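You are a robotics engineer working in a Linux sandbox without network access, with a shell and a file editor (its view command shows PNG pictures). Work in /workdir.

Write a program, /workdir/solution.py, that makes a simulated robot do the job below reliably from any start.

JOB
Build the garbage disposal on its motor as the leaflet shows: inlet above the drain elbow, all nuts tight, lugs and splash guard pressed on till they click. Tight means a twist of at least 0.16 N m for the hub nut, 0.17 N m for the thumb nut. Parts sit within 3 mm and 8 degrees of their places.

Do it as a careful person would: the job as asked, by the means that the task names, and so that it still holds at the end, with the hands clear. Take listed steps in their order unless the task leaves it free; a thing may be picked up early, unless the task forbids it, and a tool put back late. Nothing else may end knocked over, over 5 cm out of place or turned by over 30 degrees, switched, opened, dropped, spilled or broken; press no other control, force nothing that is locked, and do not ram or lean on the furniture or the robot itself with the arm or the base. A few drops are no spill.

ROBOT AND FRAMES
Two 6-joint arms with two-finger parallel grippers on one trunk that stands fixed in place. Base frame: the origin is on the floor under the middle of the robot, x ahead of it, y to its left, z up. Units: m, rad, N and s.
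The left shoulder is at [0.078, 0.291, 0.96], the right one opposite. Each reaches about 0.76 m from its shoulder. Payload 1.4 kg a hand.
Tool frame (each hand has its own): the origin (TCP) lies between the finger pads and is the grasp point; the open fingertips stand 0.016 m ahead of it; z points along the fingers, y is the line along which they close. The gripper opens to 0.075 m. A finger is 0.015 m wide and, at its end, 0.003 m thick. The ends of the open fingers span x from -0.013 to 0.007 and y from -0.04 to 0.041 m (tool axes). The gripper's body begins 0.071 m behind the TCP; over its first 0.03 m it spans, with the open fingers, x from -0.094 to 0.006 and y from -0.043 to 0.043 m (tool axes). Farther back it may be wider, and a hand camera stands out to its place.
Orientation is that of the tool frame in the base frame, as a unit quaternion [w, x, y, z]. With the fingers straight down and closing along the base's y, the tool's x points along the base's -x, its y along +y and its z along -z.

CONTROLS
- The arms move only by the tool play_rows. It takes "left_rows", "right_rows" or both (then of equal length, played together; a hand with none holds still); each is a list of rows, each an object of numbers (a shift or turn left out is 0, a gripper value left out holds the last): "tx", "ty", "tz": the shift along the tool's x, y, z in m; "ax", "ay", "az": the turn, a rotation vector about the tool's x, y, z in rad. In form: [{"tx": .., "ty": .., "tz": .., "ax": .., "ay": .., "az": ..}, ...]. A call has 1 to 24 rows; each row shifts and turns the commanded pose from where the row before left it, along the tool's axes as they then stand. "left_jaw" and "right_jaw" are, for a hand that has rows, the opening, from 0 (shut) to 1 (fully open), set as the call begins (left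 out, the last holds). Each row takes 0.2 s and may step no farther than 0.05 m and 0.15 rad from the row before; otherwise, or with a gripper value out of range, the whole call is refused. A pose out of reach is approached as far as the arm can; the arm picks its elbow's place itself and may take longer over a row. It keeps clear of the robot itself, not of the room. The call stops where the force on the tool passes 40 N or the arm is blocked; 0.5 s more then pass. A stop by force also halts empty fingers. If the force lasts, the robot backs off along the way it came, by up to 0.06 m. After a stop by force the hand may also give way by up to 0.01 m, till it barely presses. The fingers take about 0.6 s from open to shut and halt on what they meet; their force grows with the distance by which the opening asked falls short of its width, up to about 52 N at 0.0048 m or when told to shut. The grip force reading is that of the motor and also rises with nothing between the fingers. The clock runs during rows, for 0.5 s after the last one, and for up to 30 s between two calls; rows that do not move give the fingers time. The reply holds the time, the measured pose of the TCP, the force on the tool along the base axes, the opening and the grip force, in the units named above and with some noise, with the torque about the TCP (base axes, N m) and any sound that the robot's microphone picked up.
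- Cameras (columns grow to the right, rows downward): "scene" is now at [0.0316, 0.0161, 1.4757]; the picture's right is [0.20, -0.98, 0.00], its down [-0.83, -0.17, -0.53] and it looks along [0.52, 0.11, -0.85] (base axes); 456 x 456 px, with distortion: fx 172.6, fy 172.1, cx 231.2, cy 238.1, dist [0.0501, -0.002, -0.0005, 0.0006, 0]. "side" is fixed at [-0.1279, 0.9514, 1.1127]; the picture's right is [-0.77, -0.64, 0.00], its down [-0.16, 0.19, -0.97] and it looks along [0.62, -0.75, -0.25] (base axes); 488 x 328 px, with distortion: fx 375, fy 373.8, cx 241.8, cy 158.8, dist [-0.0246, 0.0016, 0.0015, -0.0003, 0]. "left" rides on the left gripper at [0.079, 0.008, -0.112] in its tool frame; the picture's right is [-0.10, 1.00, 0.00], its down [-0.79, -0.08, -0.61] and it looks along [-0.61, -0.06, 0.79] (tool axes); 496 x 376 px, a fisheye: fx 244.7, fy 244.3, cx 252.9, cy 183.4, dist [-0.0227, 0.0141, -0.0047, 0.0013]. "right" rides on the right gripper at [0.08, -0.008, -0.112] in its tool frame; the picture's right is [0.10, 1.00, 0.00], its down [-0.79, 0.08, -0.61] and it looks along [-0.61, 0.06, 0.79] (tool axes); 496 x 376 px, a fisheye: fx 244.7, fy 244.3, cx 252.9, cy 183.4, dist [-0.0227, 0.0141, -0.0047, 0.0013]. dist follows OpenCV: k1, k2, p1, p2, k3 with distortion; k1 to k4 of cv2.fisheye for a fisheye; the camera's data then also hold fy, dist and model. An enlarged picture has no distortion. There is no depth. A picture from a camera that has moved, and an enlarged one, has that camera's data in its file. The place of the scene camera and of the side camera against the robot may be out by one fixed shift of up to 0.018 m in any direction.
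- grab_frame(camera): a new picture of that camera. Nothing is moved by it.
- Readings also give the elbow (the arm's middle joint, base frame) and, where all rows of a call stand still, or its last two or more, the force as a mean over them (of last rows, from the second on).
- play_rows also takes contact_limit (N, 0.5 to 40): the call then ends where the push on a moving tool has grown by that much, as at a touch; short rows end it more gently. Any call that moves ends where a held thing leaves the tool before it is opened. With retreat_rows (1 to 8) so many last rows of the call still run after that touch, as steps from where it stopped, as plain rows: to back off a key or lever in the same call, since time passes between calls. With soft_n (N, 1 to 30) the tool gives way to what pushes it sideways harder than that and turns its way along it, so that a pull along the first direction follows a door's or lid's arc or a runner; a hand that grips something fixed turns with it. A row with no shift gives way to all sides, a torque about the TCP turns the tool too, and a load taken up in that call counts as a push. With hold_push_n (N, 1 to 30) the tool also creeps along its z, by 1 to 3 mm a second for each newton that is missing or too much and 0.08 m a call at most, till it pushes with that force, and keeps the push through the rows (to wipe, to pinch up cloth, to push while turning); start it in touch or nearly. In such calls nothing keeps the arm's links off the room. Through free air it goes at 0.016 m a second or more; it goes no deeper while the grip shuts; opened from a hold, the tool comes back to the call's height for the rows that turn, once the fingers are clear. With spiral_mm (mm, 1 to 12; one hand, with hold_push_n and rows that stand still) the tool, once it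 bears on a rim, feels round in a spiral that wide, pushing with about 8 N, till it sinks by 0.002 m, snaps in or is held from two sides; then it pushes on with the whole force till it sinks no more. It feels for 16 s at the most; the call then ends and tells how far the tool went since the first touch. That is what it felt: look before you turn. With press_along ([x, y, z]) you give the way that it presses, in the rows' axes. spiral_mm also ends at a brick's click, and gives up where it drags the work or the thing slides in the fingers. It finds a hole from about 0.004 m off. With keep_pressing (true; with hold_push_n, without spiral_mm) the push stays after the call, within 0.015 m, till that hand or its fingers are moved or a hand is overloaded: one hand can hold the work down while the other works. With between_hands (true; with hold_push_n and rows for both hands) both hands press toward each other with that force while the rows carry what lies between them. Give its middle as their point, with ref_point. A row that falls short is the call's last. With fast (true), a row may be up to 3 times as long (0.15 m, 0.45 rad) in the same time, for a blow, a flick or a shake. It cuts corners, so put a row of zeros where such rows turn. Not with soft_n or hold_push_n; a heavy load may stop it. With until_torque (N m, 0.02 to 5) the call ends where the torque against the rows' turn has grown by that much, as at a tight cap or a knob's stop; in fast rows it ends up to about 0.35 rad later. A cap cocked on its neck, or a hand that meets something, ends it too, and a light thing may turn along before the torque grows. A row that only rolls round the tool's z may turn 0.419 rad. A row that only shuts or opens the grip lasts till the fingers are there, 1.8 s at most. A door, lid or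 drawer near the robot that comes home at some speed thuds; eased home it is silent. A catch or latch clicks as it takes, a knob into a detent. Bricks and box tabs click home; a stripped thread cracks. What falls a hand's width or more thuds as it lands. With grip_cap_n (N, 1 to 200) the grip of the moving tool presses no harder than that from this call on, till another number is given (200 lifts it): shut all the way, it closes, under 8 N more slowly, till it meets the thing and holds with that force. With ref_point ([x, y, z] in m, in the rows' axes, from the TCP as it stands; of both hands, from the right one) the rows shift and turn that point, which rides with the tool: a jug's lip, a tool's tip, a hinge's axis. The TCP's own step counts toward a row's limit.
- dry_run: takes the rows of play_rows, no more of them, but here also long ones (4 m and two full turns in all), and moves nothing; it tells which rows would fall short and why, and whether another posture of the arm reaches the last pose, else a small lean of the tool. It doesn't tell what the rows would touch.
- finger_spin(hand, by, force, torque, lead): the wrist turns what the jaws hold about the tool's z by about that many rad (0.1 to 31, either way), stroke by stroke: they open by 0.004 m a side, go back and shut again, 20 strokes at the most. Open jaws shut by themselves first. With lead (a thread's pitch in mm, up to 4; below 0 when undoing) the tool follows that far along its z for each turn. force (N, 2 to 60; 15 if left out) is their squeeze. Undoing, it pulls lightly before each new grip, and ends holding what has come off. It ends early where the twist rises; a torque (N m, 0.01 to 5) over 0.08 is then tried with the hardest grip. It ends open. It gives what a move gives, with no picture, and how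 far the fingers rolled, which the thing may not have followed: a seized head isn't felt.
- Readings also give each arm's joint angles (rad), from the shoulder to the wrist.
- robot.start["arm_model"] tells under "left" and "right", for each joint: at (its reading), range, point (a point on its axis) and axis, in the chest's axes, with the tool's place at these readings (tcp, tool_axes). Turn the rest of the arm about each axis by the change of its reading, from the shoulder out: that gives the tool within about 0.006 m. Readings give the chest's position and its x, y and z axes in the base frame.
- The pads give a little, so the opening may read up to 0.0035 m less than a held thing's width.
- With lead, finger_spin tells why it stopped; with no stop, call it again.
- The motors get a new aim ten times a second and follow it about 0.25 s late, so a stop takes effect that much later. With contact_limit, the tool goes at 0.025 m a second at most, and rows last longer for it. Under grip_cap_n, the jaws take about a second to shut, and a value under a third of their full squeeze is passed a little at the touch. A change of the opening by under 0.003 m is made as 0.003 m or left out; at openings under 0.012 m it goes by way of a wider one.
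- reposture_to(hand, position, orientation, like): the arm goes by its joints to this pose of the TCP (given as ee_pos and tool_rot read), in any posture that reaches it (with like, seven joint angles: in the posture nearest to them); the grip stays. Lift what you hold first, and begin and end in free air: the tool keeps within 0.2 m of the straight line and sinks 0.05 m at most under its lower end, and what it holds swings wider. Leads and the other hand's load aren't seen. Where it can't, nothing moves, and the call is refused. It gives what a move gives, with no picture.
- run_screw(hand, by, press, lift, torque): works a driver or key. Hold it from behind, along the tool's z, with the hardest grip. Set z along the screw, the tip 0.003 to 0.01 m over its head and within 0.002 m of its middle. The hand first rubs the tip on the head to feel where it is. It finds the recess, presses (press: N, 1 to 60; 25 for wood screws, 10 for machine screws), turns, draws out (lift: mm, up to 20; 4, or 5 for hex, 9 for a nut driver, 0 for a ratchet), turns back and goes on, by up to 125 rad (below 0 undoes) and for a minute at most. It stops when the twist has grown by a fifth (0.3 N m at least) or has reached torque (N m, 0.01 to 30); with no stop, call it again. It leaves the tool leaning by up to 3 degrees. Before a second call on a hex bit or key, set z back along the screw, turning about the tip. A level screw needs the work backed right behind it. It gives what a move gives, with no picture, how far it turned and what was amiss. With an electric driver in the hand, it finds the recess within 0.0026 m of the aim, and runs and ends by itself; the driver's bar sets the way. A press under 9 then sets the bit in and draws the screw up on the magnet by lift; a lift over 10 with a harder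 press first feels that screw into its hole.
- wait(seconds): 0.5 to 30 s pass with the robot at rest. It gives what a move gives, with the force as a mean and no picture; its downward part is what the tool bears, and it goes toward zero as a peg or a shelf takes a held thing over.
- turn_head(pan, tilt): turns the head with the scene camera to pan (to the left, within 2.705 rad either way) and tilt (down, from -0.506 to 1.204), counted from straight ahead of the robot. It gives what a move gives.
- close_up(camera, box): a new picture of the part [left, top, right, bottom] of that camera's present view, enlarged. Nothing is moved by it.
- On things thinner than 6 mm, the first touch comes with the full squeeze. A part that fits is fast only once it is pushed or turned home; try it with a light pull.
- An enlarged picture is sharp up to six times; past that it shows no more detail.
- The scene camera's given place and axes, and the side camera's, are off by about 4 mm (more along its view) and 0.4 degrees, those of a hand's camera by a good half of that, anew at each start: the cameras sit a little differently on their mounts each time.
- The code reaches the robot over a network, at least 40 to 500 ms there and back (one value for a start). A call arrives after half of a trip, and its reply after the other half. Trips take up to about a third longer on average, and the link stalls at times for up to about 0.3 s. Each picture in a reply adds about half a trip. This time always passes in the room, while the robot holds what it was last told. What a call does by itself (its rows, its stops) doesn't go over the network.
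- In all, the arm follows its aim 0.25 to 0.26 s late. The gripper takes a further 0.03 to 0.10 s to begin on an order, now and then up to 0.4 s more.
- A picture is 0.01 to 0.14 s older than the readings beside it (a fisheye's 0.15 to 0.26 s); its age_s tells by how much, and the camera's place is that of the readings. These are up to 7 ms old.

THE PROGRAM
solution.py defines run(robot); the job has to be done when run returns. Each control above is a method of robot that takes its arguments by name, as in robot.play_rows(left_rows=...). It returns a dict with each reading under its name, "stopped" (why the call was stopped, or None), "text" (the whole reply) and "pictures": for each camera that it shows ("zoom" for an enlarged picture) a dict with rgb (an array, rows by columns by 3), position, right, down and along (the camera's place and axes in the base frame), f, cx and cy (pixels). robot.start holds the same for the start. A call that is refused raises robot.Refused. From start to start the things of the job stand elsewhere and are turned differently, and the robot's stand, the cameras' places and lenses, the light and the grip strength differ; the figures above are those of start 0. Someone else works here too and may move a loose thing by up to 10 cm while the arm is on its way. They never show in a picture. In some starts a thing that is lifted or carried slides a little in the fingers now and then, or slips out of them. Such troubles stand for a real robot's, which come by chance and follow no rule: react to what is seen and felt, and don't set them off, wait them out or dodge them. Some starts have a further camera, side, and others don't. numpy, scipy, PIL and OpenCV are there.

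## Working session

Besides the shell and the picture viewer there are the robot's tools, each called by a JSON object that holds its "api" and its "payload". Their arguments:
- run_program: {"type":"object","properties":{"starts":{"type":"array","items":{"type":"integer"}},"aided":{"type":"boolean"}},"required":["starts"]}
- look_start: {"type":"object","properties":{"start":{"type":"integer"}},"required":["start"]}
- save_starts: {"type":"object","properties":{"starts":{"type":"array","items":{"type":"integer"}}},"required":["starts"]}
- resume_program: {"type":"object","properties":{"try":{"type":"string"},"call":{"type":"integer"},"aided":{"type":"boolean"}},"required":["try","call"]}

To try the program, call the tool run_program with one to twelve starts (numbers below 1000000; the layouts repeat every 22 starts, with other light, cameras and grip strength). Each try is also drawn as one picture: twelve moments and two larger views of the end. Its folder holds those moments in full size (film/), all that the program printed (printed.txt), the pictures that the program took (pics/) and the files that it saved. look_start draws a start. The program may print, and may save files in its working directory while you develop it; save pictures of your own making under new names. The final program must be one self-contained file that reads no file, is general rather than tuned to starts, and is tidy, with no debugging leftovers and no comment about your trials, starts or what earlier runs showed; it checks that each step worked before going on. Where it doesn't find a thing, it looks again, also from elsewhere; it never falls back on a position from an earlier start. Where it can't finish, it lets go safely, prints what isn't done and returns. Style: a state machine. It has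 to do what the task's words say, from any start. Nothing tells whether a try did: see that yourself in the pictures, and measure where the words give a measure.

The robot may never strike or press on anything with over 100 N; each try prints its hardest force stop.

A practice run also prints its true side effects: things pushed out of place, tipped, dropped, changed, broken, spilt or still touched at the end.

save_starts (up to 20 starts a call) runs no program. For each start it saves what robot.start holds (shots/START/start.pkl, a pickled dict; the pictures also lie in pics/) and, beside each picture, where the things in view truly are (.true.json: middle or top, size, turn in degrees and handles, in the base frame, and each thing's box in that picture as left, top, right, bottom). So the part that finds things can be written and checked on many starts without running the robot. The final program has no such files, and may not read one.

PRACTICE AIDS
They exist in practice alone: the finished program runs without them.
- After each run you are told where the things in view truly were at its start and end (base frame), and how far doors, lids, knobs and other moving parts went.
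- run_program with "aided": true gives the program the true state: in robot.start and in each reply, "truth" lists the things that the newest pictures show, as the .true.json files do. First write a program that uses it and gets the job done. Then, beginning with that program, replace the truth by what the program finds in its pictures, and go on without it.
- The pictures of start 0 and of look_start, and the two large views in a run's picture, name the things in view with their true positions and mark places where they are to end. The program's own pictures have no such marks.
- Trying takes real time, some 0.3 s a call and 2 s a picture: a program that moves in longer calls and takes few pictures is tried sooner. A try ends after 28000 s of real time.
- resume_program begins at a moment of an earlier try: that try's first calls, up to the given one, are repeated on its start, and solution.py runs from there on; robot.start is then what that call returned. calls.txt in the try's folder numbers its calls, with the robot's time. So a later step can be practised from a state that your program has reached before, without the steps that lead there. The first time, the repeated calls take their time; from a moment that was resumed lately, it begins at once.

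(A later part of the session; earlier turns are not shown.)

```bash
cd /workdir && ls -la . src dev && wc -l src/*.py dev/*.py && cat src/a_geom.py src/b_shapes.py
```

```text
.:
total 104
drwxr-xr-x  9 agent agent  4096 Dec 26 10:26 .
drwxr-xr-x 22 root  root   4096 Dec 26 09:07 ..
-rwxr-xr-x  1 agent agent   344 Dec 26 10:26 build.sh
drwxr-xr-x  2 agent agent  4096 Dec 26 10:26 dev
-rwxr-xr-x  1 agent agent   120 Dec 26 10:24 lg.sh
drwxr-xr-x  2 agent agent  4096 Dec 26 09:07 pics
drwxr-xr-x 21 agent agent  4096 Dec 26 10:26 runs
drwxr-xr-x 24 agent agent  4096 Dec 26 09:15 shots
-rw-r--r--  1 agent agent 61436 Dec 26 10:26 solution.py
drwxr-xr-x  2 agent agent  4096 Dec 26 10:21 src
drwxr-xr-x  3 agent agent  4096 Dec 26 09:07 start0
drwxr-xr-x  2 agent agent  4096 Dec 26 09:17 view

dev:
total 412484
drwxr-xr-x 2 agent agent      4096 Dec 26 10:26 .
drwxr-xr-x 9 agent agent      4096 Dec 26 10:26 ..
-rw-r--r-- 1 agent agent 211061533 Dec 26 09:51 all.pkl
-rw-r--r-- 1 agent agent        39 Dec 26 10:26 cfg.json
-rw-r--r-- 1 agent agent      1732 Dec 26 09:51 dims.json
-rw-r--r-- 1 agent agent    143639 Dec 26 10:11 e1.pkl
-rw-r--r-- 1 agent agent      1471 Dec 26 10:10 e1.py
-rw-r--r-- 1 agent agent      1760 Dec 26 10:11 e1b.py
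-rw-r--r-- 1 agent agent      1997 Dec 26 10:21 fake.py
-rw-r--r-- 1 agent agent       545 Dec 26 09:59 finger.json
-rw-r--r-- 1 agent agent       447 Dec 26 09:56 g1.py
-rw-r--r-- 1 agent agent      1099 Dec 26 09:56 g2.py
-rw-r--r-- 1 agent agent      3801 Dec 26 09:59 g3.py
-rw-r--r-- 1 agent agent      4117 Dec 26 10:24 harness.py
-rw-r--r-- 1 agent agent      1359 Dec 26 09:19 kin0.py
-rw-r--r-- 1 agent agent      1689 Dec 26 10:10 lib.py
-rw-r--r-- 1 agent agent      4207 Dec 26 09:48 models.py
-rw-r--r-- 1 agent agent       767 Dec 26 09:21 mont.py
-rw-r--r-- 1 agent agent       676 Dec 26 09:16 overview.py
-rw-r--r-- 1 agent agent 144299860 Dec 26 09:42 set1.pkl
-rw-r--r-- 1 agent agent  66748092 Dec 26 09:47 set2.pkl
-rw-r--r-- 1 agent agent       857 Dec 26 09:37 show1.py
-rw-r--r-- 1 agent agent       467 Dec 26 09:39 t1.py
-rw-r--r-- 1 agent agent      1996 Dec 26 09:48 t2.py
-rw-r--r-- 1 agent agent      1994 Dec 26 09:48 t3.py
-rw-r--r-- 1 agent agent       885 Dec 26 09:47 t4.py
-rw-r--r-- 1 agent agent       139 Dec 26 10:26 tail.py
-rw-r--r-- 1 agent agent      1984 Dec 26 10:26 x1.py
-rw-r--r-- 1 agent agent       288 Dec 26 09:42 x_arm.py
-rw-r--r-- 1 agent agent      2944 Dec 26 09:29 x_base.py
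-rw-r--r-- 1 agent agent      1330 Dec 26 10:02 x_e1.py
-rw-r--r-- 1 agent agent      1212 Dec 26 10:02 x_e1b.py

src:
total 84
drwxr-xr-x 2 agent agent  4096 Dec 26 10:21 .
drwxr-xr-x 9 agent agent  4096 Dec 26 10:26 ..
-rw-r--r-- 1 agent agent  5811 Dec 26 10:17 a_geom.py
-rw-r--r-- 1 agent agent  8408 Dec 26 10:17 b_shapes.py
-rw-r--r-- 1 agent agent 13383 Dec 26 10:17 c_vision.py
-rw-r--r-- 1 agent agent  4784 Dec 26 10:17 d_kin.py
-rw-r--r-- 1 agent agent  5787 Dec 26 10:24 e_arm.py
-rw-r--r-- 1 agent agent  8579 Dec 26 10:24 f_plan.py
-rw-r--r-- 1 agent agent  8444 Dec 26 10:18 h_skills.py
  188 src/a_geom.py
  165 src/b_shapes.py
  287 src/c_vision.py
  108 src/d_kin.py
  139 src/e_arm.py
  184 src/f_plan.py
  176 src/h_skills.py
   25 dev/e1.py
   25 dev/e1b.py
   33 dev/fake.py
    6 dev/g1.py
   19 dev/g2.py
   63 dev/g3.py
   55 dev/harness.py
   28 dev/kin0.py
   25 dev/lib.py
   56 dev/models.py
   13 dev/mont.py
   12 dev/overview.py
   16 dev/show1.py
   10 dev/t1.py
   33 dev/t2.py
   33 dev/t3.py
   22 dev/t4.py
    4 dev/tail.py
   38 dev/x1.py
   11 dev/x_arm.py
   53 dev/x_base.py
   23 dev/x_e1.py
   26 dev/x_e1b.py
 1876 total
"""Builds the garbage disposal on its motor, in the order of the leaflet."""
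import copy

import cv2
import numpy as np
from scipy.spatial.transform import Rotation

cv2.setNumThreads(1)
MM = 0.001
DEG = np.pi / 180
UP = np.array([0.0, 0.0, 1.0])
FINGERS_DOWN = np.diag([-1.0, 1.0, -1.0])
TABLE_Z = 0.74


# ---------------------------------------------------------------- poses

def rot(axis, angle):
    c, s = np.cos(angle), np.sin(angle)
    i, j = (axis + 1) % 3, (axis + 2) % 3
    R = np.eye(3)
    R[i, i], R[i, j], R[j, i], R[j, j] = c, -s, s, c
    return R


def rot_exp(v):
    return cv2.Rodrigues(np.asarray(v, float))[0]


def rot_log(R):
    return Rotation.from_matrix(R).as_rotvec()


def pose(p=(0, 0, 0), R=None):
    T = np.eye(4)
    T[:3, 3] = p
    if R is not None:
        T[:3, :3] = R
    return T


def flat(x, y, z=TABLE_Z, yaw=0.0):
    return pose((x, y, z), rot(2, yaw))


def inv(T):
    return pose(-T[:3, :3].T @ T[:3, 3], T[:3, :3].T)


def apply(T, X):
    return np.asarray(X, float) @ T[:3, :3].T + T[:3, 3]


def nudge(T, d):
    """T shifted by d[:3] and turned about its own origin by d[3:], both in the outer axes."""
    return pose(T[:3, 3] + d[:3], rot_exp(d[3:]) @ T[:3, :3])


def apart(A, B):
    """The nudge that takes B to A."""
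    return np.r_[A[:3, 3] - B[:3, 3], rot_log(A[:3, :3] @ B[:3, :3].T)]


def shifted(T, d):
    return pose(T[:3, 3] + d, T[:3, :3])


def raised(T, height):
    return shifted(T, height * UP)


def blend(A, B, share):
    return nudge(A, share * apart(B, A))


def level(T, z=None):
    """T set upright, at the height z if one is given."""
    return flat(T[0, 3], T[1, 3], T[2, 3] if z is None else z, yaw_of(T))


def yaw_of(T):
    return np.arctan2(T[1, 0] - T[0, 1], T[0, 0] + T[1, 1])


def lean_of(T):
    return np.arccos(np.clip(T[2, 2], -1, 1))


def wrap(a, period=2 * np.pi):
    return (a + period / 2) % period - period / 2


def heading(a):
    return np.array([np.cos(a), np.sin(a), 0.0])


def bearing(v):
    return np.arctan2(v[1], v[0])


def skew(v):
    return np.array([[0, -v[2], v[1]], [v[2], 0, -v[0]], [-v[1], v[0], 0]])


def norm(v, axis=-1):
    return np.linalg.norm(v, axis=axis)


def spread(shift, turn):
    """Covariance of a nudge, from its deviations in mm and degrees (one number or three each)."""
    return np.diag(np.r_[np.broadcast_to(shift, 3) * MM, np.broadcast_to(turn, 3) * DEG] ** 2)


def carried(cov, source, target):
    """The covariance of a nudge about the point source, as one about the point target."""
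    A = np.eye(6)
    A[:3, 3:] = -skew(target - source)
    return A @ cov @ A.T


# ---------------------------------------------------------------- meshes

class Mesh:
    """A solid made of sheets of quads. A sheet is a grid [ring, corner, xyz] in mm, closed round the rings."""

    def __init__(self, *sheets):
        quads, ends, normals = [], [], []
        for G in sheets:
            G = G * MM
            H = np.roll(G, -1, axis=1)
            Q = np.stack([G[:-1], H[:-1], H[1:], G[1:]], axis=2)
            N = np.cross(Q[:, :, 2] - Q[:, :, 0], Q[:, :, 3] - Q[:, :, 1])
            N /= norm(N)[..., None] + 1e-18
            quads.append(np.concatenate([Q, N[:, :, None]], axis=2).reshape(-1, 5, 3))
            closed = np.allclose(G[0], G[-1])
            below = np.concatenate([N[-1:] if closed else -N[:1], N])
            above = np.concatenate([N, -N[-1:]])
            rings = slice(0, len(G) - closed)
            ends += [np.stack([G, H], axis=2)[rings], np.stack([G[:-1], G[1:]], axis=2)]
            normals += [np.stack([below, above], axis=2)[rings], np.stack([np.roll(N, 1, axis=1), N], axis=2)]
        quads = np.concatenate(quads)
        self.quads, self.quad_normals = quads[:, :4], quads[:, 4]
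        self.ends = np.concatenate([e.reshape(-1, 2, 3) for e in ends])
        self.normals = np.concatenate([n.reshape(-1, 2, 3) for n in normals])
        self.crease = (self.normals[:, 0] * self.normals[:, 1]).sum(1) < np.cos(28 * DEG)
        corners = self.quads.reshape(-1, 3)
        self.middle = np.array([0, 0, (corners[:, 2].min() + corners[:, 2].max()) / 2])
        self.radius = norm(corners - self.middle).max()


def joined(solids):
    """One mesh from (mesh, pose) pairs."""
    whole = copy.copy(solids[0][0])
    for name in ('quads', 'ends'):
        setattr(whole, name, np.concatenate([apply(T, getattr(m, name)) for m, T in solids]))
    for name in ('quad_normals', 'normals'):
        setattr(whole, name, np.concatenate([getattr(m, name) @ T[:3, :3].T for m, T in solids]))
    whole.crease = np.concatenate([m.crease for m, T in solids])
    return whole


def lathe(profile, n=48, at=(0, 0, 0), shape=1.0, phase=0.0):
    """A sheet turned about z from (radius, height) points that run up the outside."""
    r, z = np.array(profile, float).T
    a = phase + np.arange(n) * 2 * np.pi / n
    r = r[:, None] * (shape * np.ones(n))
    return np.stack([r * np.cos(a), r * np.sin(a), z[:, None] * np.ones(n)], axis=2) + at


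def block(x0, x1, y0, y1, z0, z1):
    ring = np.array([[x1, y0], [x1, y1], [x0, y1], [x0, y0]], float)
    mid = np.tile(ring.mean(0), (4, 1))
    return np.stack([np.c_[xy, np.full(4, z)] for xy, z in ((mid, z0), (ring, z0), (ring, z1), (mid, z1))])


def turned(sheet, degrees, axis=2):
    return sheet @ rot(axis, degrees * DEG).T


def tube(path, radius, n=16):
    """A pipe along (x, z) points in the plane y = 0."""
    path = np.array(path, float)
    t = np.gradient(path, axis=0)
    t /= norm(t)[:, None]
    a = np.arange(n) * 2 * np.pi / n
    c, s = radius * np.cos(a), radius * np.sin(a)
    G = np.stack([path[:, :1] + t[:, 1:] * c, np.tile(s, (len(path), 1)), path[:, 1:] - t[:, :1] * c], axis=2)
    return np.concatenate([G, np.tile(G[-1].mean(0), (1, n, 1))])


# ---------------------------------------------------------------- the shapes of the parts (mm, standing on z = 0)

STUD_RADIUS = 94.0
STUD_ANGLES = (60, 180, 300)
PIN_RADIUS = 33.0


def ring_profile(inner, outer, height, chamfer):
    return [(inner, 0), (outer - chamfer, 0), (outer, chamfer), (outer, height - chamfer),
            (outer - chamfer, height), (inner, height), (inner, 0)]


def motor_mesh():
    bend = np.arange(0, 91, 15) * DEG
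    elbow = [(55, 106), (78, 106), *zip(83 + 21 * np.sin(bend), 85 + 21 * np.cos(bend)), (104, 80), (104, 48)]
    ear = [(0, 129), (11, 129), (11, 140), (9, 140), (9, 149), (2.8, 149), (2.8, 164.4), (2.2, 165), (0, 165)]
    return Mesh(lathe([(63, 2), (63, 112), (68, 112), (68, 140), (55.9, 140), (55.9, 127), (0, 127)], 64),
                lathe([(6, 127), (6, 151), (5, 152), (4, 152), (4, 161), (3, 162), (0, 162)], 20),
                *[turned(lathe(ear, 20, (STUD_RADIUS, 0, 0)), a) for a in STUD_ANGLES],
                *[turned(block(62, 91, -10.4, 10.4, 129, 139.8), a) for a in STUD_ANGLES],
                tube(elbow, 17.8))


def turntable_mesh():
    pin = [(3, 4), (3, 13.2), (2.2, 14), (0, 14)]
    return Mesh(lathe([(49.5, 0), (50, 0.5), (50, 3.5), (49.5, 4), (13, 4), (13, 15), (12, 16), (6.4, 16), (6.4, 0)]),
                *[lathe(pin, 16, (k * PIN_RADIUS, 0, 0)) for k in (1, -1)],
                *[turned(lathe([(2.35, 4.2), (0, 4.2)], 12, (0, 41, 0)), a + 20 * k)
                  for a in (0, 180) for k in range(-2, 3)])


def hopper_mesh():
    wall = [(68, 0), (68, 5.8), (59.7, 5.8), (59.7, 26.5), (43.7, 58.2), (49, 58.2), (49, 62), (43.5, 62),
            (43.5, 84), (40, 84), (40, 62), (52, 20)]
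    eye = [(3.65, 0), (12, 0), (12, 6), (3.65, 6), (3.65, 0)]
    inlet = lathe([(7.5, 40), (7.5, 75), (9.75, 75), (9.75, 81.6), (0, 81.6)], 20)
    return Mesh(lathe(wall), turned(inlet, 90, 1) + [0, 0, 41],
                *[turned(lathe(eye, 24, (STUD_RADIUS, 0, 0)), a) for a in STUD_ANGLES],
                *[turned(block(62, 88, -10, 10, 0, 5.8), a) for a in STUD_ANGLES])


def thumb_nut_mesh():
    knob = [(8.5, 15), (12.5, 15), (12.5, 27), (11.5, 28), (3.4, 28), (3.4, 15)]
    return Mesh(lathe(knob, 48, shape=np.tile([1, 1, 0.92, 0.92], 12)), lathe([(0, 0), (8.5, 0), (8.5, 15)], 24))


MESHES = {
    'motor': motor_mesh(),
    'seal': Mesh(lathe(ring_profile(6.4, 14, 10, 1), 32)),
    'turntable': turntable_mesh(),
    'lug': Mesh(lathe([(3.4, 0), (6.5, 0), (6.5, 11), (3.4, 11), (3.4, 0)], 24),
                block(4.5, 13, -4.5, 4.5, 0.2, 10.6), block(-13, -4.5, -4.5, 4.5, 0.2, 10.6)),
    'hub nut': Mesh(lathe([(4.3, 0), (13, 0), (13, 12), (12, 13), (4.3, 13), (4.3, 0)], 6)),
    'grind ring': Mesh(lathe([(51.4, 0), (55.3, 0), (55.3, 30.8), (54.1, 32), (51.4, 32), (51.4, 0)], 64)),
    'gasket': Mesh(lathe(ring_profile(56, 67, 9, 1), 64)),
    'hopper': hopper_mesh(),
    'thumb nut': thumb_nut_mesh(),
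    'mounting ring': Mesh(lathe(ring_profile(44.3, 58, 4.2, 0.5), 64),
                          *[turned(block(55.8, 62.4, -12, 12, 0.5, 16), a) for a in (0, 120, 240)]),
    'splash guard': Mesh(lathe([(48.7, 0), (50, 1.3), (50, 18), (48, 20), (38, 20), (36, 18), (36, 3), (10.6, 2)])),
    'stopper': Mesh(lathe([(0, 0.3), (35, 0.3), (35, 8), (34, 9), (0, 9)]),
                    lathe([(5.8, 9), (5.8, 18.5), (11, 18.5), (11, 28), (9, 30), (0, 30)], 32)),
}

# A finger, from its base to its tip: z, then x of the back and the front, then y of the inner and the outer face.
FINGER = np.array([[-63, -62, 7.3, 3.9, 23.1], [-51.3, -62, 7.2, 3.2, 23.1], [-45.8, -62, 7.2, 2.8, 20.8],
                   [-34.3, -45.4, 7.1, 2.1, 16.1], [-12.9, -27.1, 7.0, 0.8, 7.3], [13.9, -5.0, 6.9, 0.0, 2.6]])
PALM = Mesh(block(-94, 6, -43, 43, -101, -64))


def fingers_mesh(gap):
    z, back, front, inner, outer = FINGER.T
    corners = [(front, inner, z), (front, outer, z), (back, outer, z), (back, inner - (front - back) / 160, z)]
    G = np.array(corners).transpose(2, 0, 1) + [0, gap / MM / 2 if gap > 0.5 * MM else -1.1, 0]
    G = np.concatenate([G, np.tile(G[-1].mean(0), (1, 4, 1))])
    return Mesh(G, (G * [1, -1, 1])[:, ::-1])


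# ---------------------------------------------------------------- how the parts are handled

def tool_axes(yaw, tilt=0.0):
    """Fingers down, closing on a level line; their back faces the heading yaw, and the tips lean that way by tilt."""
    return rot(2, yaw) @ rot(1, -tilt) @ FINGERS_DOWN


class Grip:
    """A pose T of the TCP in a part's frame, with the pads round the point at (mm) and the tips at the height floor."""

    def __init__(self, at, yaw, tilt, floor, depth, width):
        R = tool_axes(yaw, tilt)
        pad = R @ [1 - 0.18 * depth, 0, 16 - 0.5 * depth]
        lowest = min((R @ [x, 0, 16])[2] for x in (-5, 7))
        self.T = pose(np.array([at[0] - pad[0], at[1] - pad[1], floor - lowest]) * MM, R)
        self.tilt, self.width, self.floor = tilt, width * MM, floor * MM


def grips(floor, depth, width, radius=0.0, every=15):
    """Grips across a part's middle or, with a radius, on its wall."""
    return [Grip(radius * heading(a), a + turn, tilt * DEG, floor, depth, width)
            for a in np.arange(0, 360, every) * DEG
            for turn in ((np.pi / 2, -np.pi / 2) if radius else (0,))
            for tilt in (-12, 0, 10, 20, 30, 38, 44)]


def round_about(radius, *tube_sizes):
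    return [(*(radius * heading(a * DEG))[:2], *tube_sizes) for a in STUD_ANGLES]


class Kind:
    """A sort of part. Its bulk is upright tubes (x, y, inner and outer radius, bottom, top; mm), and it looks the
    same after a turn by period (0: after any turn)."""

    def __init__(self, name, period, tubes, holds):
        self.name, self.mesh, self.period, self.grips = name, MESHES[name], period * DEG, holds
        self.tubes = np.array(tubes, float) * MM
        self.radius = (norm(self.tubes[:, :2]) + self.tubes[:, 3]).max()
        self.height = self.tubes[:, 5].max()
        around = np.array([heading(a) for a in np.arange(0, 360, 20) * DEG])
        self.points = np.concatenate([around * t[3] + (t[0], t[1], z) for t in self.tubes for z in t[4:]])


KINDS = {k.name: k for k in (
    Kind('motor', 360, [(0, 0, 0, 68, 0, 127), (0, 0, 56, 68, 127, 140), (0, 0, 0, 6, 127, 162),
                        (80, 0, 0, 18, 88, 124), (104, 0, 0, 18, 48, 120), *round_about(75, 0, 11, 129, 140),
                        *round_about(STUD_RADIUS, 0, 11, 129, 149), *round_about(STUD_RADIUS, 0, 3, 149, 165)],
         [Grip(88 * heading(a * DEG), a * DEG + np.pi, tilt * DEG, 126, 14, 21)
          for a in STUD_ANGLES for tilt in (10, 20, 30, 38)]),
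    Kind('seal', 0, [(0, 0, 6, 14, 0, 10)], grips(2.5, 7, 28)),
    Kind('turntable', 180, [(0, 0, 6, 50, 0, 4), (0, 0, 6, 13, 4, 16), (33, 0, 0, 3, 4, 14), (-33, 0, 0, 3, 4, 14)],
         grips(6.5, 9, 26)),
    Kind('lug', 180, [(x, 0, 0, r, 0, 11) for x, r in ((0, 6.5), (9, 5), (-9, 5))], grips(2.5, 8, 13, every=180)),
    Kind('hub nut', 60, [(0, 0, 0, 13, 0, 13)], grips(3, 9, 22.5, every=60)),
    Kind('grind ring', 0, [(0, 0, 51, 55.5, 0, 32)], grips(19, 13, 4, 53.4)),
    Kind('gasket', 0, [(0, 0, 56, 67, 0, 9)], grips(3, 6, 11, 61.5)),
    Kind('hopper', 360, [(0, 0, 0, 68, 0, 6), (0, 0, 0, 60, 6, 34), (0, 0, 0, 53, 34, 48), (0, 0, 40, 49, 48, 62),
                         (0, 0, 40, 43.5, 62, 84), (72, 0, 0, 11, 31, 51), *round_about(75, 0, 10, 0, 6),
                         *round_about(STUD_RADIUS, 0, 12, 0, 6)], grips(68, 16, 3.5, 41.75)),
    Kind('thumb nut', 30, [(0, 0, 0, 8.5, 0, 15), (0, 0, 0, 12.5, 15, 28)], grips(14, 14, 24.5)),
    Kind('mounting ring', 120, [(0, 0, 44, 58, 0, 4.2)]
         + [(*(rot(2, a * DEG) @ (59, y, 0))[:2], 0, 5, 0, 16) for a in (0, 120, 240) for y in (-8, 0, 8)],
         grips(6, 10, 6.6, 59.1, every=120)),
    Kind('splash guard', 0, [(0, 0, 36, 50, 0, 20), (0, 0, 10, 36, 0, 3)], grips(7, 12, 14, 43)),
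    Kind('stopper', 0, [(0, 0, 0, 35, 0, 9), (0, 0, 0, 11, 9, 30)], grips(16, 13, 22)),
)}


class Thing:
    """A part in the room: its kind, its pose, and whether it is fitted to the motor."""

    def __init__(self, name, T):
        self.name, self.T, self.fitted = name, T, False

    @property
    def kind(self):
        return KINDS[self.name]

    @property
    def solid(self):
        return self.kind.mesh, self.T

    @property
    def at(self):
        return self.T[:3, 3]
```

```bash
cd /workdir && cat src/c_vision.py src/d_kin.py
```

```text
# ---------------------------------------------------------------- pictures

class View:
    """An undistorted picture and the pose T of its camera (x right, y down, z along)."""

    def __init__(self, rgb, T, f, cx, cy):
        self.rgb, self.T, self.f, self.c = rgb, T, f, np.array([cx, cy], float)
        self.log = np.log(rgb.astype(np.float32) + 14)
        self.cache = {}

    def project(self, X):
        P = apply(inv(self.T), X)
        return self.f * P[..., :2] / np.maximum(P[..., 2:], 1e-3) + self.c

    def rays(self, uv):
        d = (np.asarray(uv, float) - self.c) / self.f
        return np.concatenate([d, np.ones(d.shape[:-1] + (1,))], axis=-1) @ self.T[:3, :3].T

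    def on_plane(self, uv, z):
        d = self.rays(uv)
        return self.T[:3, 3] + d * ((z - self.T[2, 3]) / d[..., 2:])

    def scale_at(self, X):
        """Pixels to the metre at a point."""
        return self.f / max(apply(inv(self.T), X)[2], 0.02)

    def inside(self, uv, margin=3):
        h, w = self.rgb.shape[:2]
        return (uv >= margin).all(-1) & (uv[..., 0] < w - margin) & (uv[..., 1] < h - margin)

    def smooth(self, blur):
        """The blurred log picture, and the grain of its edge response at each pixel."""
        if blur not in self.cache:
            img = cv2.GaussianBlur(self.log, (0, 0), blur)
            step = max(1, int(round(blur)))
            response = sharp_steps(img[::3, ::step])
            level = img.mean(2)
            bins = np.clip((level - 2.6) / 0.3, 0, 9)
            sampled = bins[::3, ::step][:, 4:-4].astype(int)
            centres = [b for b in range(10) if (sampled == b).sum() > 150]
            grain = [np.percentile(response[sampled == b], 40) for b in centres]
            grain = np.interp(bins, np.array(centres) + 0.5, grain).astype(np.float32)
            self.cache[blur] = img, np.maximum(grain, 0.002)
        return self.cache[blur]


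def camera_pose(picture):
    axes = np.array([picture['right'], picture['down'], picture['along']], float).T
    u, _, v = np.linalg.svd(axes)
    return pose(picture['position'], u @ v)


def lens_pixels(picture, P):
    """Pixels of points given in the camera's frame, through the lens of a whole picture."""
    r = np.hypot(P[..., 0], P[..., 1]) + 1e-9
    k = picture.get('dist', np.zeros(5))
    if picture.get('model') == 'fisheye':
        t = np.arctan2(r, P[..., 2])
        g = t * (1 + k[0] * t ** 2 + k[1] * t ** 4 + k[2] * t ** 6 + k[3] * t ** 8) / r
        a, b = P[..., 0] * g, P[..., 1] * g
    else:
        z = np.maximum(P[..., 2], 1e-3)
        x, y = P[..., 0] / z, P[..., 1] / z
        s = np.minimum(x * x + y * y, 6)
        g = 1 + k[0] * s + k[1] * s * s
        a = x * g + 2 * k[2] * x * y + k[3] * (s + 2 * x * x)
        b = y * g + 2 * k[3] * x * y + k[2] * (s + 2 * y * y)
    return np.stack([picture['f'] * a + picture['cx'], picture.get('fy', picture['f']) * b + picture['cy']], -1)


def box_round(picture, P, radius):
    """The square of a whole picture that holds a ball at P in the camera's frame."""
    across = np.cross(P, [0, 1, 0]) / np.hypot(P[0], P[2])
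    down = np.cross(P, across) / norm(P)
    uv = lens_pixels(picture, P + radius * np.array([across, -across, down, -down]))
    size = np.array(picture['rgb'].shape[1::-1])
    half = np.clip(np.ptp(uv, axis=0).max() / 2, size.max() / 12, size.min() / 2)
    middle = np.clip((uv.max(0) + uv.min(0)) / 2, half, size - half)
    return [float(x) for x in (*(middle - half), *(middle + half))]


def straightened(picture, f=300.0, size=(560, 440)):
    """The pinhole picture, with its focal length and middle, of a whole picture with a lens."""
    c = (np.array(size) - 1) / 2
    P = np.dstack([(np.dstack(np.meshgrid(*map(np.arange, size))) - c) / f, np.ones(size[::-1])])
    at = lens_pixels(picture, P).astype(np.float32)
    return cv2.remap(picture['rgb'], at, None, cv2.INTER_CUBIC, borderMode=cv2.BORDER_REPLICATE), f, c[0], c[1]


def sharp_steps(lines):
    """Strength of sharp steps along lines [line, place, colour]; soft shadow edges give none."""
    g = lines[:, 2:] - lines[:, :-2]
    ridge = g[:, 3:-3] - 0.5 * (g[:, :-6] + g[:, 6:])
    agree = np.where(ridge * g[:, 3:-3] > 0, np.minimum(np.abs(ridge), np.abs(g[:, 3:-3])), 0)
    return np.sqrt((agree ** 2).mean(2))


# ---------------------------------------------------------------- fitting meshes to pictures

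def hidden(view, X, solids):
    """Which points lie behind a face of one of the (mesh, pose) pairs."""
    eye = view.T[:3, 3]
    uv = view.project(X).astype(np.float32)
    result = np.zeros(len(X), bool)
    for mesh, T in solids:
        local_eye = apply(inv(T), eye)
        front = ((local_eye - mesh.quads[:, 0]) * mesh.quad_normals).sum(1) > 0
        Q, N = mesh.quads[front], mesh.quad_normals[front]
        corners = view.project(apply(T, Q)).astype(np.float32)
        lo, hi = corners.min(1), corners.max(1)
        i, j = np.nonzero((uv[:, :1] >= lo[:, 0]) & (uv[:, :1] <= hi[:, 0])
                          & (uv[:, 1:] >= lo[:, 1]) & (uv[:, 1:] <= hi[:, 1]))
        side = np.roll(corners, -1, axis=1)[j] - corners[j]
        to = uv[i, None] - corners[j]
        within = (side[..., 0] * to[..., 1] - side[..., 1] * to[..., 0] <= 1e-4).all(1)
        depth = ((Q[j, 0] - apply(inv(T), X[i])) * N[j]).sum(1)
        result[i[within & (depth > 0.12 * MM)]] = True
    return result


def outline(view, mesh, T, others=(), count=500):
    """Points on the mesh's visible edges (its own frame), their directions, and where they lie on which edge."""
    eye = apply(inv(T), view.T[:3, 3])
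    facing = ((eye - mesh.ends[:, :1]) * mesh.normals).sum(2) > 0
    edges = np.flatnonzero((facing[:, 0] != facing[:, 1]) | (mesh.crease & facing.any(1)))
    uv = view.project(apply(T, mesh.ends[edges]))
    length = norm(uv[:, 1] - uv[:, 0]) * view.inside(uv.mean(1), -60)
    total = np.cumsum(length)
    at = np.arange(0.5, total[-1], max(total[-1] / (1.6 * count), 2.0))
    k = np.searchsorted(total, at)
    part = 1 - (total[k] - at) / length[k]
    ends = mesh.ends[edges[k]]
    along = ends[:, 1] - ends[:, 0]
    X = ends[:, 0] + part[:, None] * along
    world = apply(T, X)
    keep = view.inside(view.project(world)) & ~hidden(view, world, [(mesh, T), *others])
    return X[keep], (along / norm(along)[:, None])[keep], edges[k][keep], part[keep]


def edge_normals(view, T, X, along):
    uv = view.project(apply(T, X))
    t = view.project(apply(T, X + 1e-4 * along)) - uv
    t /= norm(t)[:, None] + 1e-12
    return uv, np.c_[-t[:, 1], t[:, 0]]


def edge_jacobian(view, T, X, normal):
    """How far, in pixels along its normal, each point moves under a nudge of T."""
    world = apply(T, X)
    P = apply(inv(view.T), world)
    g = np.c_[normal, -(normal * P[:, :2]).sum(1) / P[:, 2]] * (view.f / P[:, 2:])
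    g = g @ view.T[:3, :3].T
    return np.c_[g, np.cross(world - T[:3, 3], g)]


def edge_evidence(view, uv, normal, reach, blur):
    """For each point, how surely (0 to 1) a sharp edge crosses its normal at each step, and exactly where."""
    img, grain = view.smooth(blur)
    step = max(1.0, blur)
    n = int(np.ceil(reach / step))
    t = np.arange(-n - 5, n + 6) * step
    tangent = np.c_[normal[:, 1], -normal[:, 0]]
    lines = 0
    for s in (-2 * step, 0, 2 * step):
        at = ((uv + s * tangent)[:, None] + t[:, None] * normal[:, None]).astype(np.float32)
        lines = lines + cv2.remap(img, at, None, cv2.INTER_LINEAR, borderMode=cv2.BORDER_REPLICATE) / 3
    s = sharp_steps(lines)
    floor = cv2.remap(grain, uv[:, None].astype(np.float32), None, cv2.INTER_NEAREST,
                      borderMode=cv2.BORDER_REPLICATE) * 3.5 + 0.008
    left, mid, right = s[:, :-2], s[:, 1:-1], s[:, 2:]
    peak = (mid > left) & (mid >= right)
    offset = np.where(peak, 0.5 * (left - right) / np.minimum(left - 2 * mid + right, -1e-9), 0)
    ratio = (mid / floor) ** 3
    return peak * ratio / (1 + ratio), t[5:-5] + offset * step


def match(evidence, place, shift, width):
    """Each point's likely edge offset near its shift, and the trust in it."""
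    w = evidence * np.exp(-0.5 * ((place - shift[:, None]) / width) ** 2)
    total = w.sum(1)
    return (w * place).sum(1) / (total + 1e-9), total / (total + 0.15)


def edge_map(view, shrink):
    """Sharp edges of the shrunken picture, one layer for each of eight directions."""
    key = ('map', shrink)
    if key not in view.cache:
        img = cv2.GaussianBlur(view.log, (0, 0), 1.1)
        img = img - 0.9 * cv2.GaussianBlur(img, (0, 0), 3.0)
        gx, gy = (cv2.Sobel(img, cv2.CV_32F, *d, scale=0.25) for d in ((1, 0), (0, 1)))
        xx, yy, xy = (cv2.blur((g * h).mean(2), (3, 3)) for g, h in ((gx, gx), (gy, gy), (gx, gy)))
        power = np.hypot(xx - yy, 2 * xy)
        strength = power / (power + (3.0 * view.smooth(1.0)[1] + 0.008) ** 2)
        angle = 0.5 * np.arctan2(2 * xy, xx - yy)
        size = (view.rgb.shape[1] // shrink, view.rgb.shape[0] // shrink)
        layers = []
        for k in range(8):
            layer = (strength * np.cos(angle - k * np.pi / 8) ** 12).astype(np.float32)
            layer = cv2.dilate(layer, np.ones((shrink | 1, shrink | 1), np.uint8))
            layer = cv2.resize(layer[:size[1] * shrink, :size[0] * shrink], size, interpolation=cv2.INTER_AREA)
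            layers.append(layer - 0.7 * cv2.blur(layer, (13, 13)))
        view.cache[key] = np.array(layers)
    return view.cache[key]


def sweep(view, mesh, T, others, reach, shrink, best=2):
    """Slides the mesh's outline over the picture; gives the best (score, pixel shift) pairs."""
    X, along = outline(view, mesh, T, others, 160)[:2]
    if len(X) < 20:
        return []
    uv, normal = edge_normals(view, T, X, along)
    n = int(np.ceil(reach / shrink)) + 1
    layers = np.pad(edge_map(view, shrink), ((0, 0), (n, n + 1), (n, n + 1)))
    windows = np.lib.stride_tricks.sliding_window_view(layers, (2 * n + 1, 2 * n + 1), axis=(1, 2))
    k = np.round(np.arctan2(normal[:, 1], normal[:, 0]) * 8 / np.pi).astype(int) % 8
    u, v = ((uv + 0.5) // shrink).astype(int).T
    score = windows[k, v, u].mean(0)
    peaks = np.argwhere(score >= cv2.dilate(score, np.ones((5, 5), np.uint8)))
    peaks = peaks[np.argsort(-score[tuple(peaks.T)])[:best]]
    return [(score[tuple(p)], (p[::-1] - n) * float(shrink)) for p in peaks]


class Fit:
    """A mesh's pose T, its covariance, and the share of its outline that the picture bears out."""

    def __init__(self, T, cov, score, points):
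        self.T, self.cov, self.score, self.points = T, cov, score, points


def refine(view, mesh, T, prior, cov, others=(), widths=(6, 3, 1.5)):
    """Draws the mesh's edges onto those of the picture, held loosely to a prior pose."""
    stiff = np.linalg.inv(cov)
    for width in widths:
        X, along = outline(view, mesh, T, others, 250 if width > 2 else 500)[:2]
        if len(X) < 20:
            return Fit(T, cov, 0.0, 0)
        uv, normal = edge_normals(view, T, X, along)
        J = edge_jacobian(view, T, X, normal)
        evidence, place = edge_evidence(view, uv, normal, 3.5 * width, 1.5 if width > 4 else 1.0)
        away = apart(T, prior)
        d = np.zeros(6)
        for w in width * np.array([1, 1, 0.8, 0.8, 0.65, 0.65, 0.55, 0.55]):
            target, trust = match(evidence, place, J @ d, w)
            weight = trust * min(1.0, 60 / len(X)) / (0.5 * w) ** 2
            H = J.T @ (weight[:, None] * J) + stiff
            d = np.linalg.solve(H, J.T @ (weight * target) - stiff @ away)
        T = nudge(T, d)
    near = evidence * np.exp(-0.5 * ((place - (J @ d)[:, None]) / 1.2) ** 2)
    return Fit(T, np.linalg.inv(H), near.max(1).mean(), len(X))


def locate(view, mesh, prior, cov, others=(), yaws=(0.0,), tries=3):
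    """Finds a mesh in a picture, within about three deviations of the prior pose."""
    middle = apply(prior, mesh.middle)
    scale = view.scale_at(middle)
    ray = middle - view.T[:3, 3]
    ray /= norm(ray)
    lever = np.c_[np.eye(3), -skew(middle - prior[:3, 3])]
    P = apply(inv(view.T), middle)
    A = np.c_[np.eye(2), -P[:2] / P[2]] * scale @ view.T[:3, :3].T @ lever
    S = A @ cov @ A.T
    gain = cov @ A.T @ np.linalg.inv(S + np.eye(2))
    reach = min(3 * np.sqrt(np.linalg.eigvalsh(S)[1]) + 4, 260)
    shrink = int(np.clip(max(mesh.radius * scale / 45, reach / 45), 2, 5))
    rest = cov - gain @ A @ cov
    depth = ray @ lever @ rest @ lever.T @ ray
    depth_step = 1.5 * shrink / (mesh.radius * scale) * P[2]
    steps = min(int(2.5 * np.sqrt(depth) / depth_step + 0.3), 3)
    found = []
    for yaw in yaws:
        start = prior @ flat(0, 0, 0, yaw)
        for k in range(-steps, steps + 1):
            push = rest @ lever.T @ ray / (depth + 1e-14) * k * depth_step
            for score, shift in sweep(view, mesh, nudge(start, push), others, reach, shrink):
                cost = 0.002 * shift @ np.linalg.solve(S + 9 * np.eye(2), shift)
                found.append((score - cost, start, push + gain @ shift))
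    found.sort(key=lambda c: -c[0])
    best = Fit(prior, cov, 0.0, 0)
    for score, start, d in found[:tries]:
        if score < 0.6 * found[0][0]:
            break
        fit = refine(view, mesh, nudge(start, d), start, cov, others, (2.0 * shrink, 1.0 * shrink, 1.5))
        if fit.score > best.score:
            best = fit
    return best


# ---------------------------------------------------------------- arm geometry

SIDES = {'left': 1, 'right': -1}
UPPER_ARM, FOREARM = np.array([0, 0, 0.264]), np.array([0.245, 0, 0.06])
WRIST, HAND = np.array([0, 0, -0.074]), np.array([-0.044, 0, -0.1663])
LIMITS = np.array([[-2.5, 2.5], [-1.53, 2.05], [-1.53, 1.48], [-3.1, -0.035], [-1.53, 1.53], [-2.05, 2.05]])


def arm_base(side):
    return np.array([0.06, 0.3 * side, 0.96])


def chain(a, side):
    """A point on each joint's axis, the axes, and the pose of the TCP."""
    points, axes, p, R = [], [], arm_base(side), np.eye(3)
    for angle, axis, link in zip(a, (2, 1, 1, 1, 0, 2), ((0.02, 0, 0), UPPER_ARM, FOREARM, WRIST, (0, 0, 0), HAND)):
        points.append(p)
        axes.append(R[:, axis])
        R = R @ rot(axis, angle)
        p = p + R @ link
    return np.array(points), np.array(axes), pose(p, R @ FINGERS_DOWN)


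def solve_arm(T, side):
    """Joint angles for a pose of the TCP, and the reach in m that is left to spare (below 0: out of reach)."""
    R = T[:3, :3] @ FINGERS_DOWN
    knuckle = T[:3, 3] - R @ HAND - arm_base(side)
    swing = np.arctan2(knuckle[1], knuckle[0])
    M = rot(2, -swing) @ R
    pitch = np.arctan2(M[0, 2], M[2, 2])
    r = np.hypot(*knuckle[:2]) - 0.02 - WRIST[2] * np.sin(pitch)
    z = knuckle[2] - WRIST[2] * np.cos(pitch)
    upper, fore, span = norm(UPPER_ARM), norm(FOREARM), np.hypot(r, z)
    bend = np.arccos(np.clip((span ** 2 - upper ** 2 - fore ** 2) / (2 * upper * fore), -1, 1))
    shoulder = np.arctan2(r, z) - np.arctan2(fore * np.sin(bend), upper + fore * np.cos(bend))
    elbow = bend - np.arctan2(FOREARM[0], FOREARM[2])
    a = np.array([swing, shoulder, elbow, pitch - shoulder - elbow, -np.arcsin(np.clip(M[1, 2], -1, 1)),
                  np.arctan2(M[1, 0], M[1, 1])])
    room = np.minimum(a - LIMITS[:, 0], LIMITS[:, 1] - a).min()
    return a, min(upper + fore - span, 0.2 * room)


def joint_loads(a):
    """Rough gravity torques (N m) on the six joints."""
    upper, fore, hand = a[1], a[1] + a[2], a[1] + a[2] + a[3]
    wrist = -1.5 * np.sin(hand)
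    elbow = wrist + 4.6 * np.cos(fore) + 1.1 * np.sin(fore)
    return np.array([0, elbow + 8.1 * np.sin(upper), elbow, wrist, -0.65 * np.sin(a[4]) * np.cos(hand), 0])


class Calibration:
    """Maps what an arm reads to where its hand truly is; learnt from the views of the hand's camera.

    The errors are: joint offsets, a nudge of the base, a nudge of the tool, and the give of the joints under load."""

    PRIOR = np.r_[np.array([0.7, 0.7, 1, 3.5, 2.5, 2.5]) * DEG, [25 * MM] * 2, 8 * MM, [0.6 * DEG] * 3,
                  [1.5 * MM] * 3, [0.4 * DEG] * 3, np.array([0, 0.1, 0.1, 0.6, 1, 0]) * DEG + 1e-9]
    PLAY = spread(1.5, 0.35)

    def __init__(self, side, first):
        self.side, self.errors = side, np.zeros(24)
        self.sightings = [(solve_arm(first, side)[0], first, spread((12, 12, 8), 6))]
        self.base = self.tool = np.eye(4)
        self.update()

    def bend(self, a):
        return self.errors[:6] + self.errors[18:] * joint_loads(a)

    def true_pose(self, a):
        return self.base @ chain(a + self.bend(a), self.side)[2] @ self.tool

    def angles(self, T):
        """The angles to be read with the hand truly at T, and the reach left to spare."""
        a, spare = solve_arm(inv(self.base) @ T @ inv(self.tool), self.side)
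        a = a - self.bend(a - self.bend(a))
        return a, min(spare, 0.2 * np.minimum(a - LIMITS[:, 0], LIMITS[:, 1] - a).min())

    def slopes(self, a):
        points, axes, T = chain(a + self.bend(a), self.side)
        joints = np.r_[np.cross(axes, T[:3, 3] - points).T, axes.T]
        base = np.eye(6)
        base[:3, 3:] = -skew(T[:3, 3] - arm_base(self.side))
        return np.c_[joints, base, np.kron(np.eye(2), T[:3, :3]), joints * joint_loads(a)]

    def doubt(self, a):
        """Covariance of the hand's true pose."""
        J = self.slopes(a)
        return J @ self.cov @ J.T + self.PLAY

    def learn(self, a, T, cov):
        self.sightings.append((a, T, cov + self.PLAY))
        self.update()

    def update(self):
        for round_ in range(3):
            H, g = np.diag(self.PRIOR ** -2), -self.errors / self.PRIOR ** 2
            for a, T, cov in self.sightings:
                miss, J, W = apart(T, self.true_pose(a)), self.slopes(a), np.linalg.inv(cov)
                if round_:
                    W = W / (1 + miss @ W @ miss / 20)
                H, g = H + J.T @ W @ J, g + J.T @ W @ miss
            self.cov = np.linalg.inv(H)
            self.errors = self.errors + self.cov @ g
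            centre = pose(arm_base(self.side))
            self.base = nudge(centre, self.errors[6:12]) @ inv(centre)
            self.tool = nudge(np.eye(4), self.errors[12:18])
```

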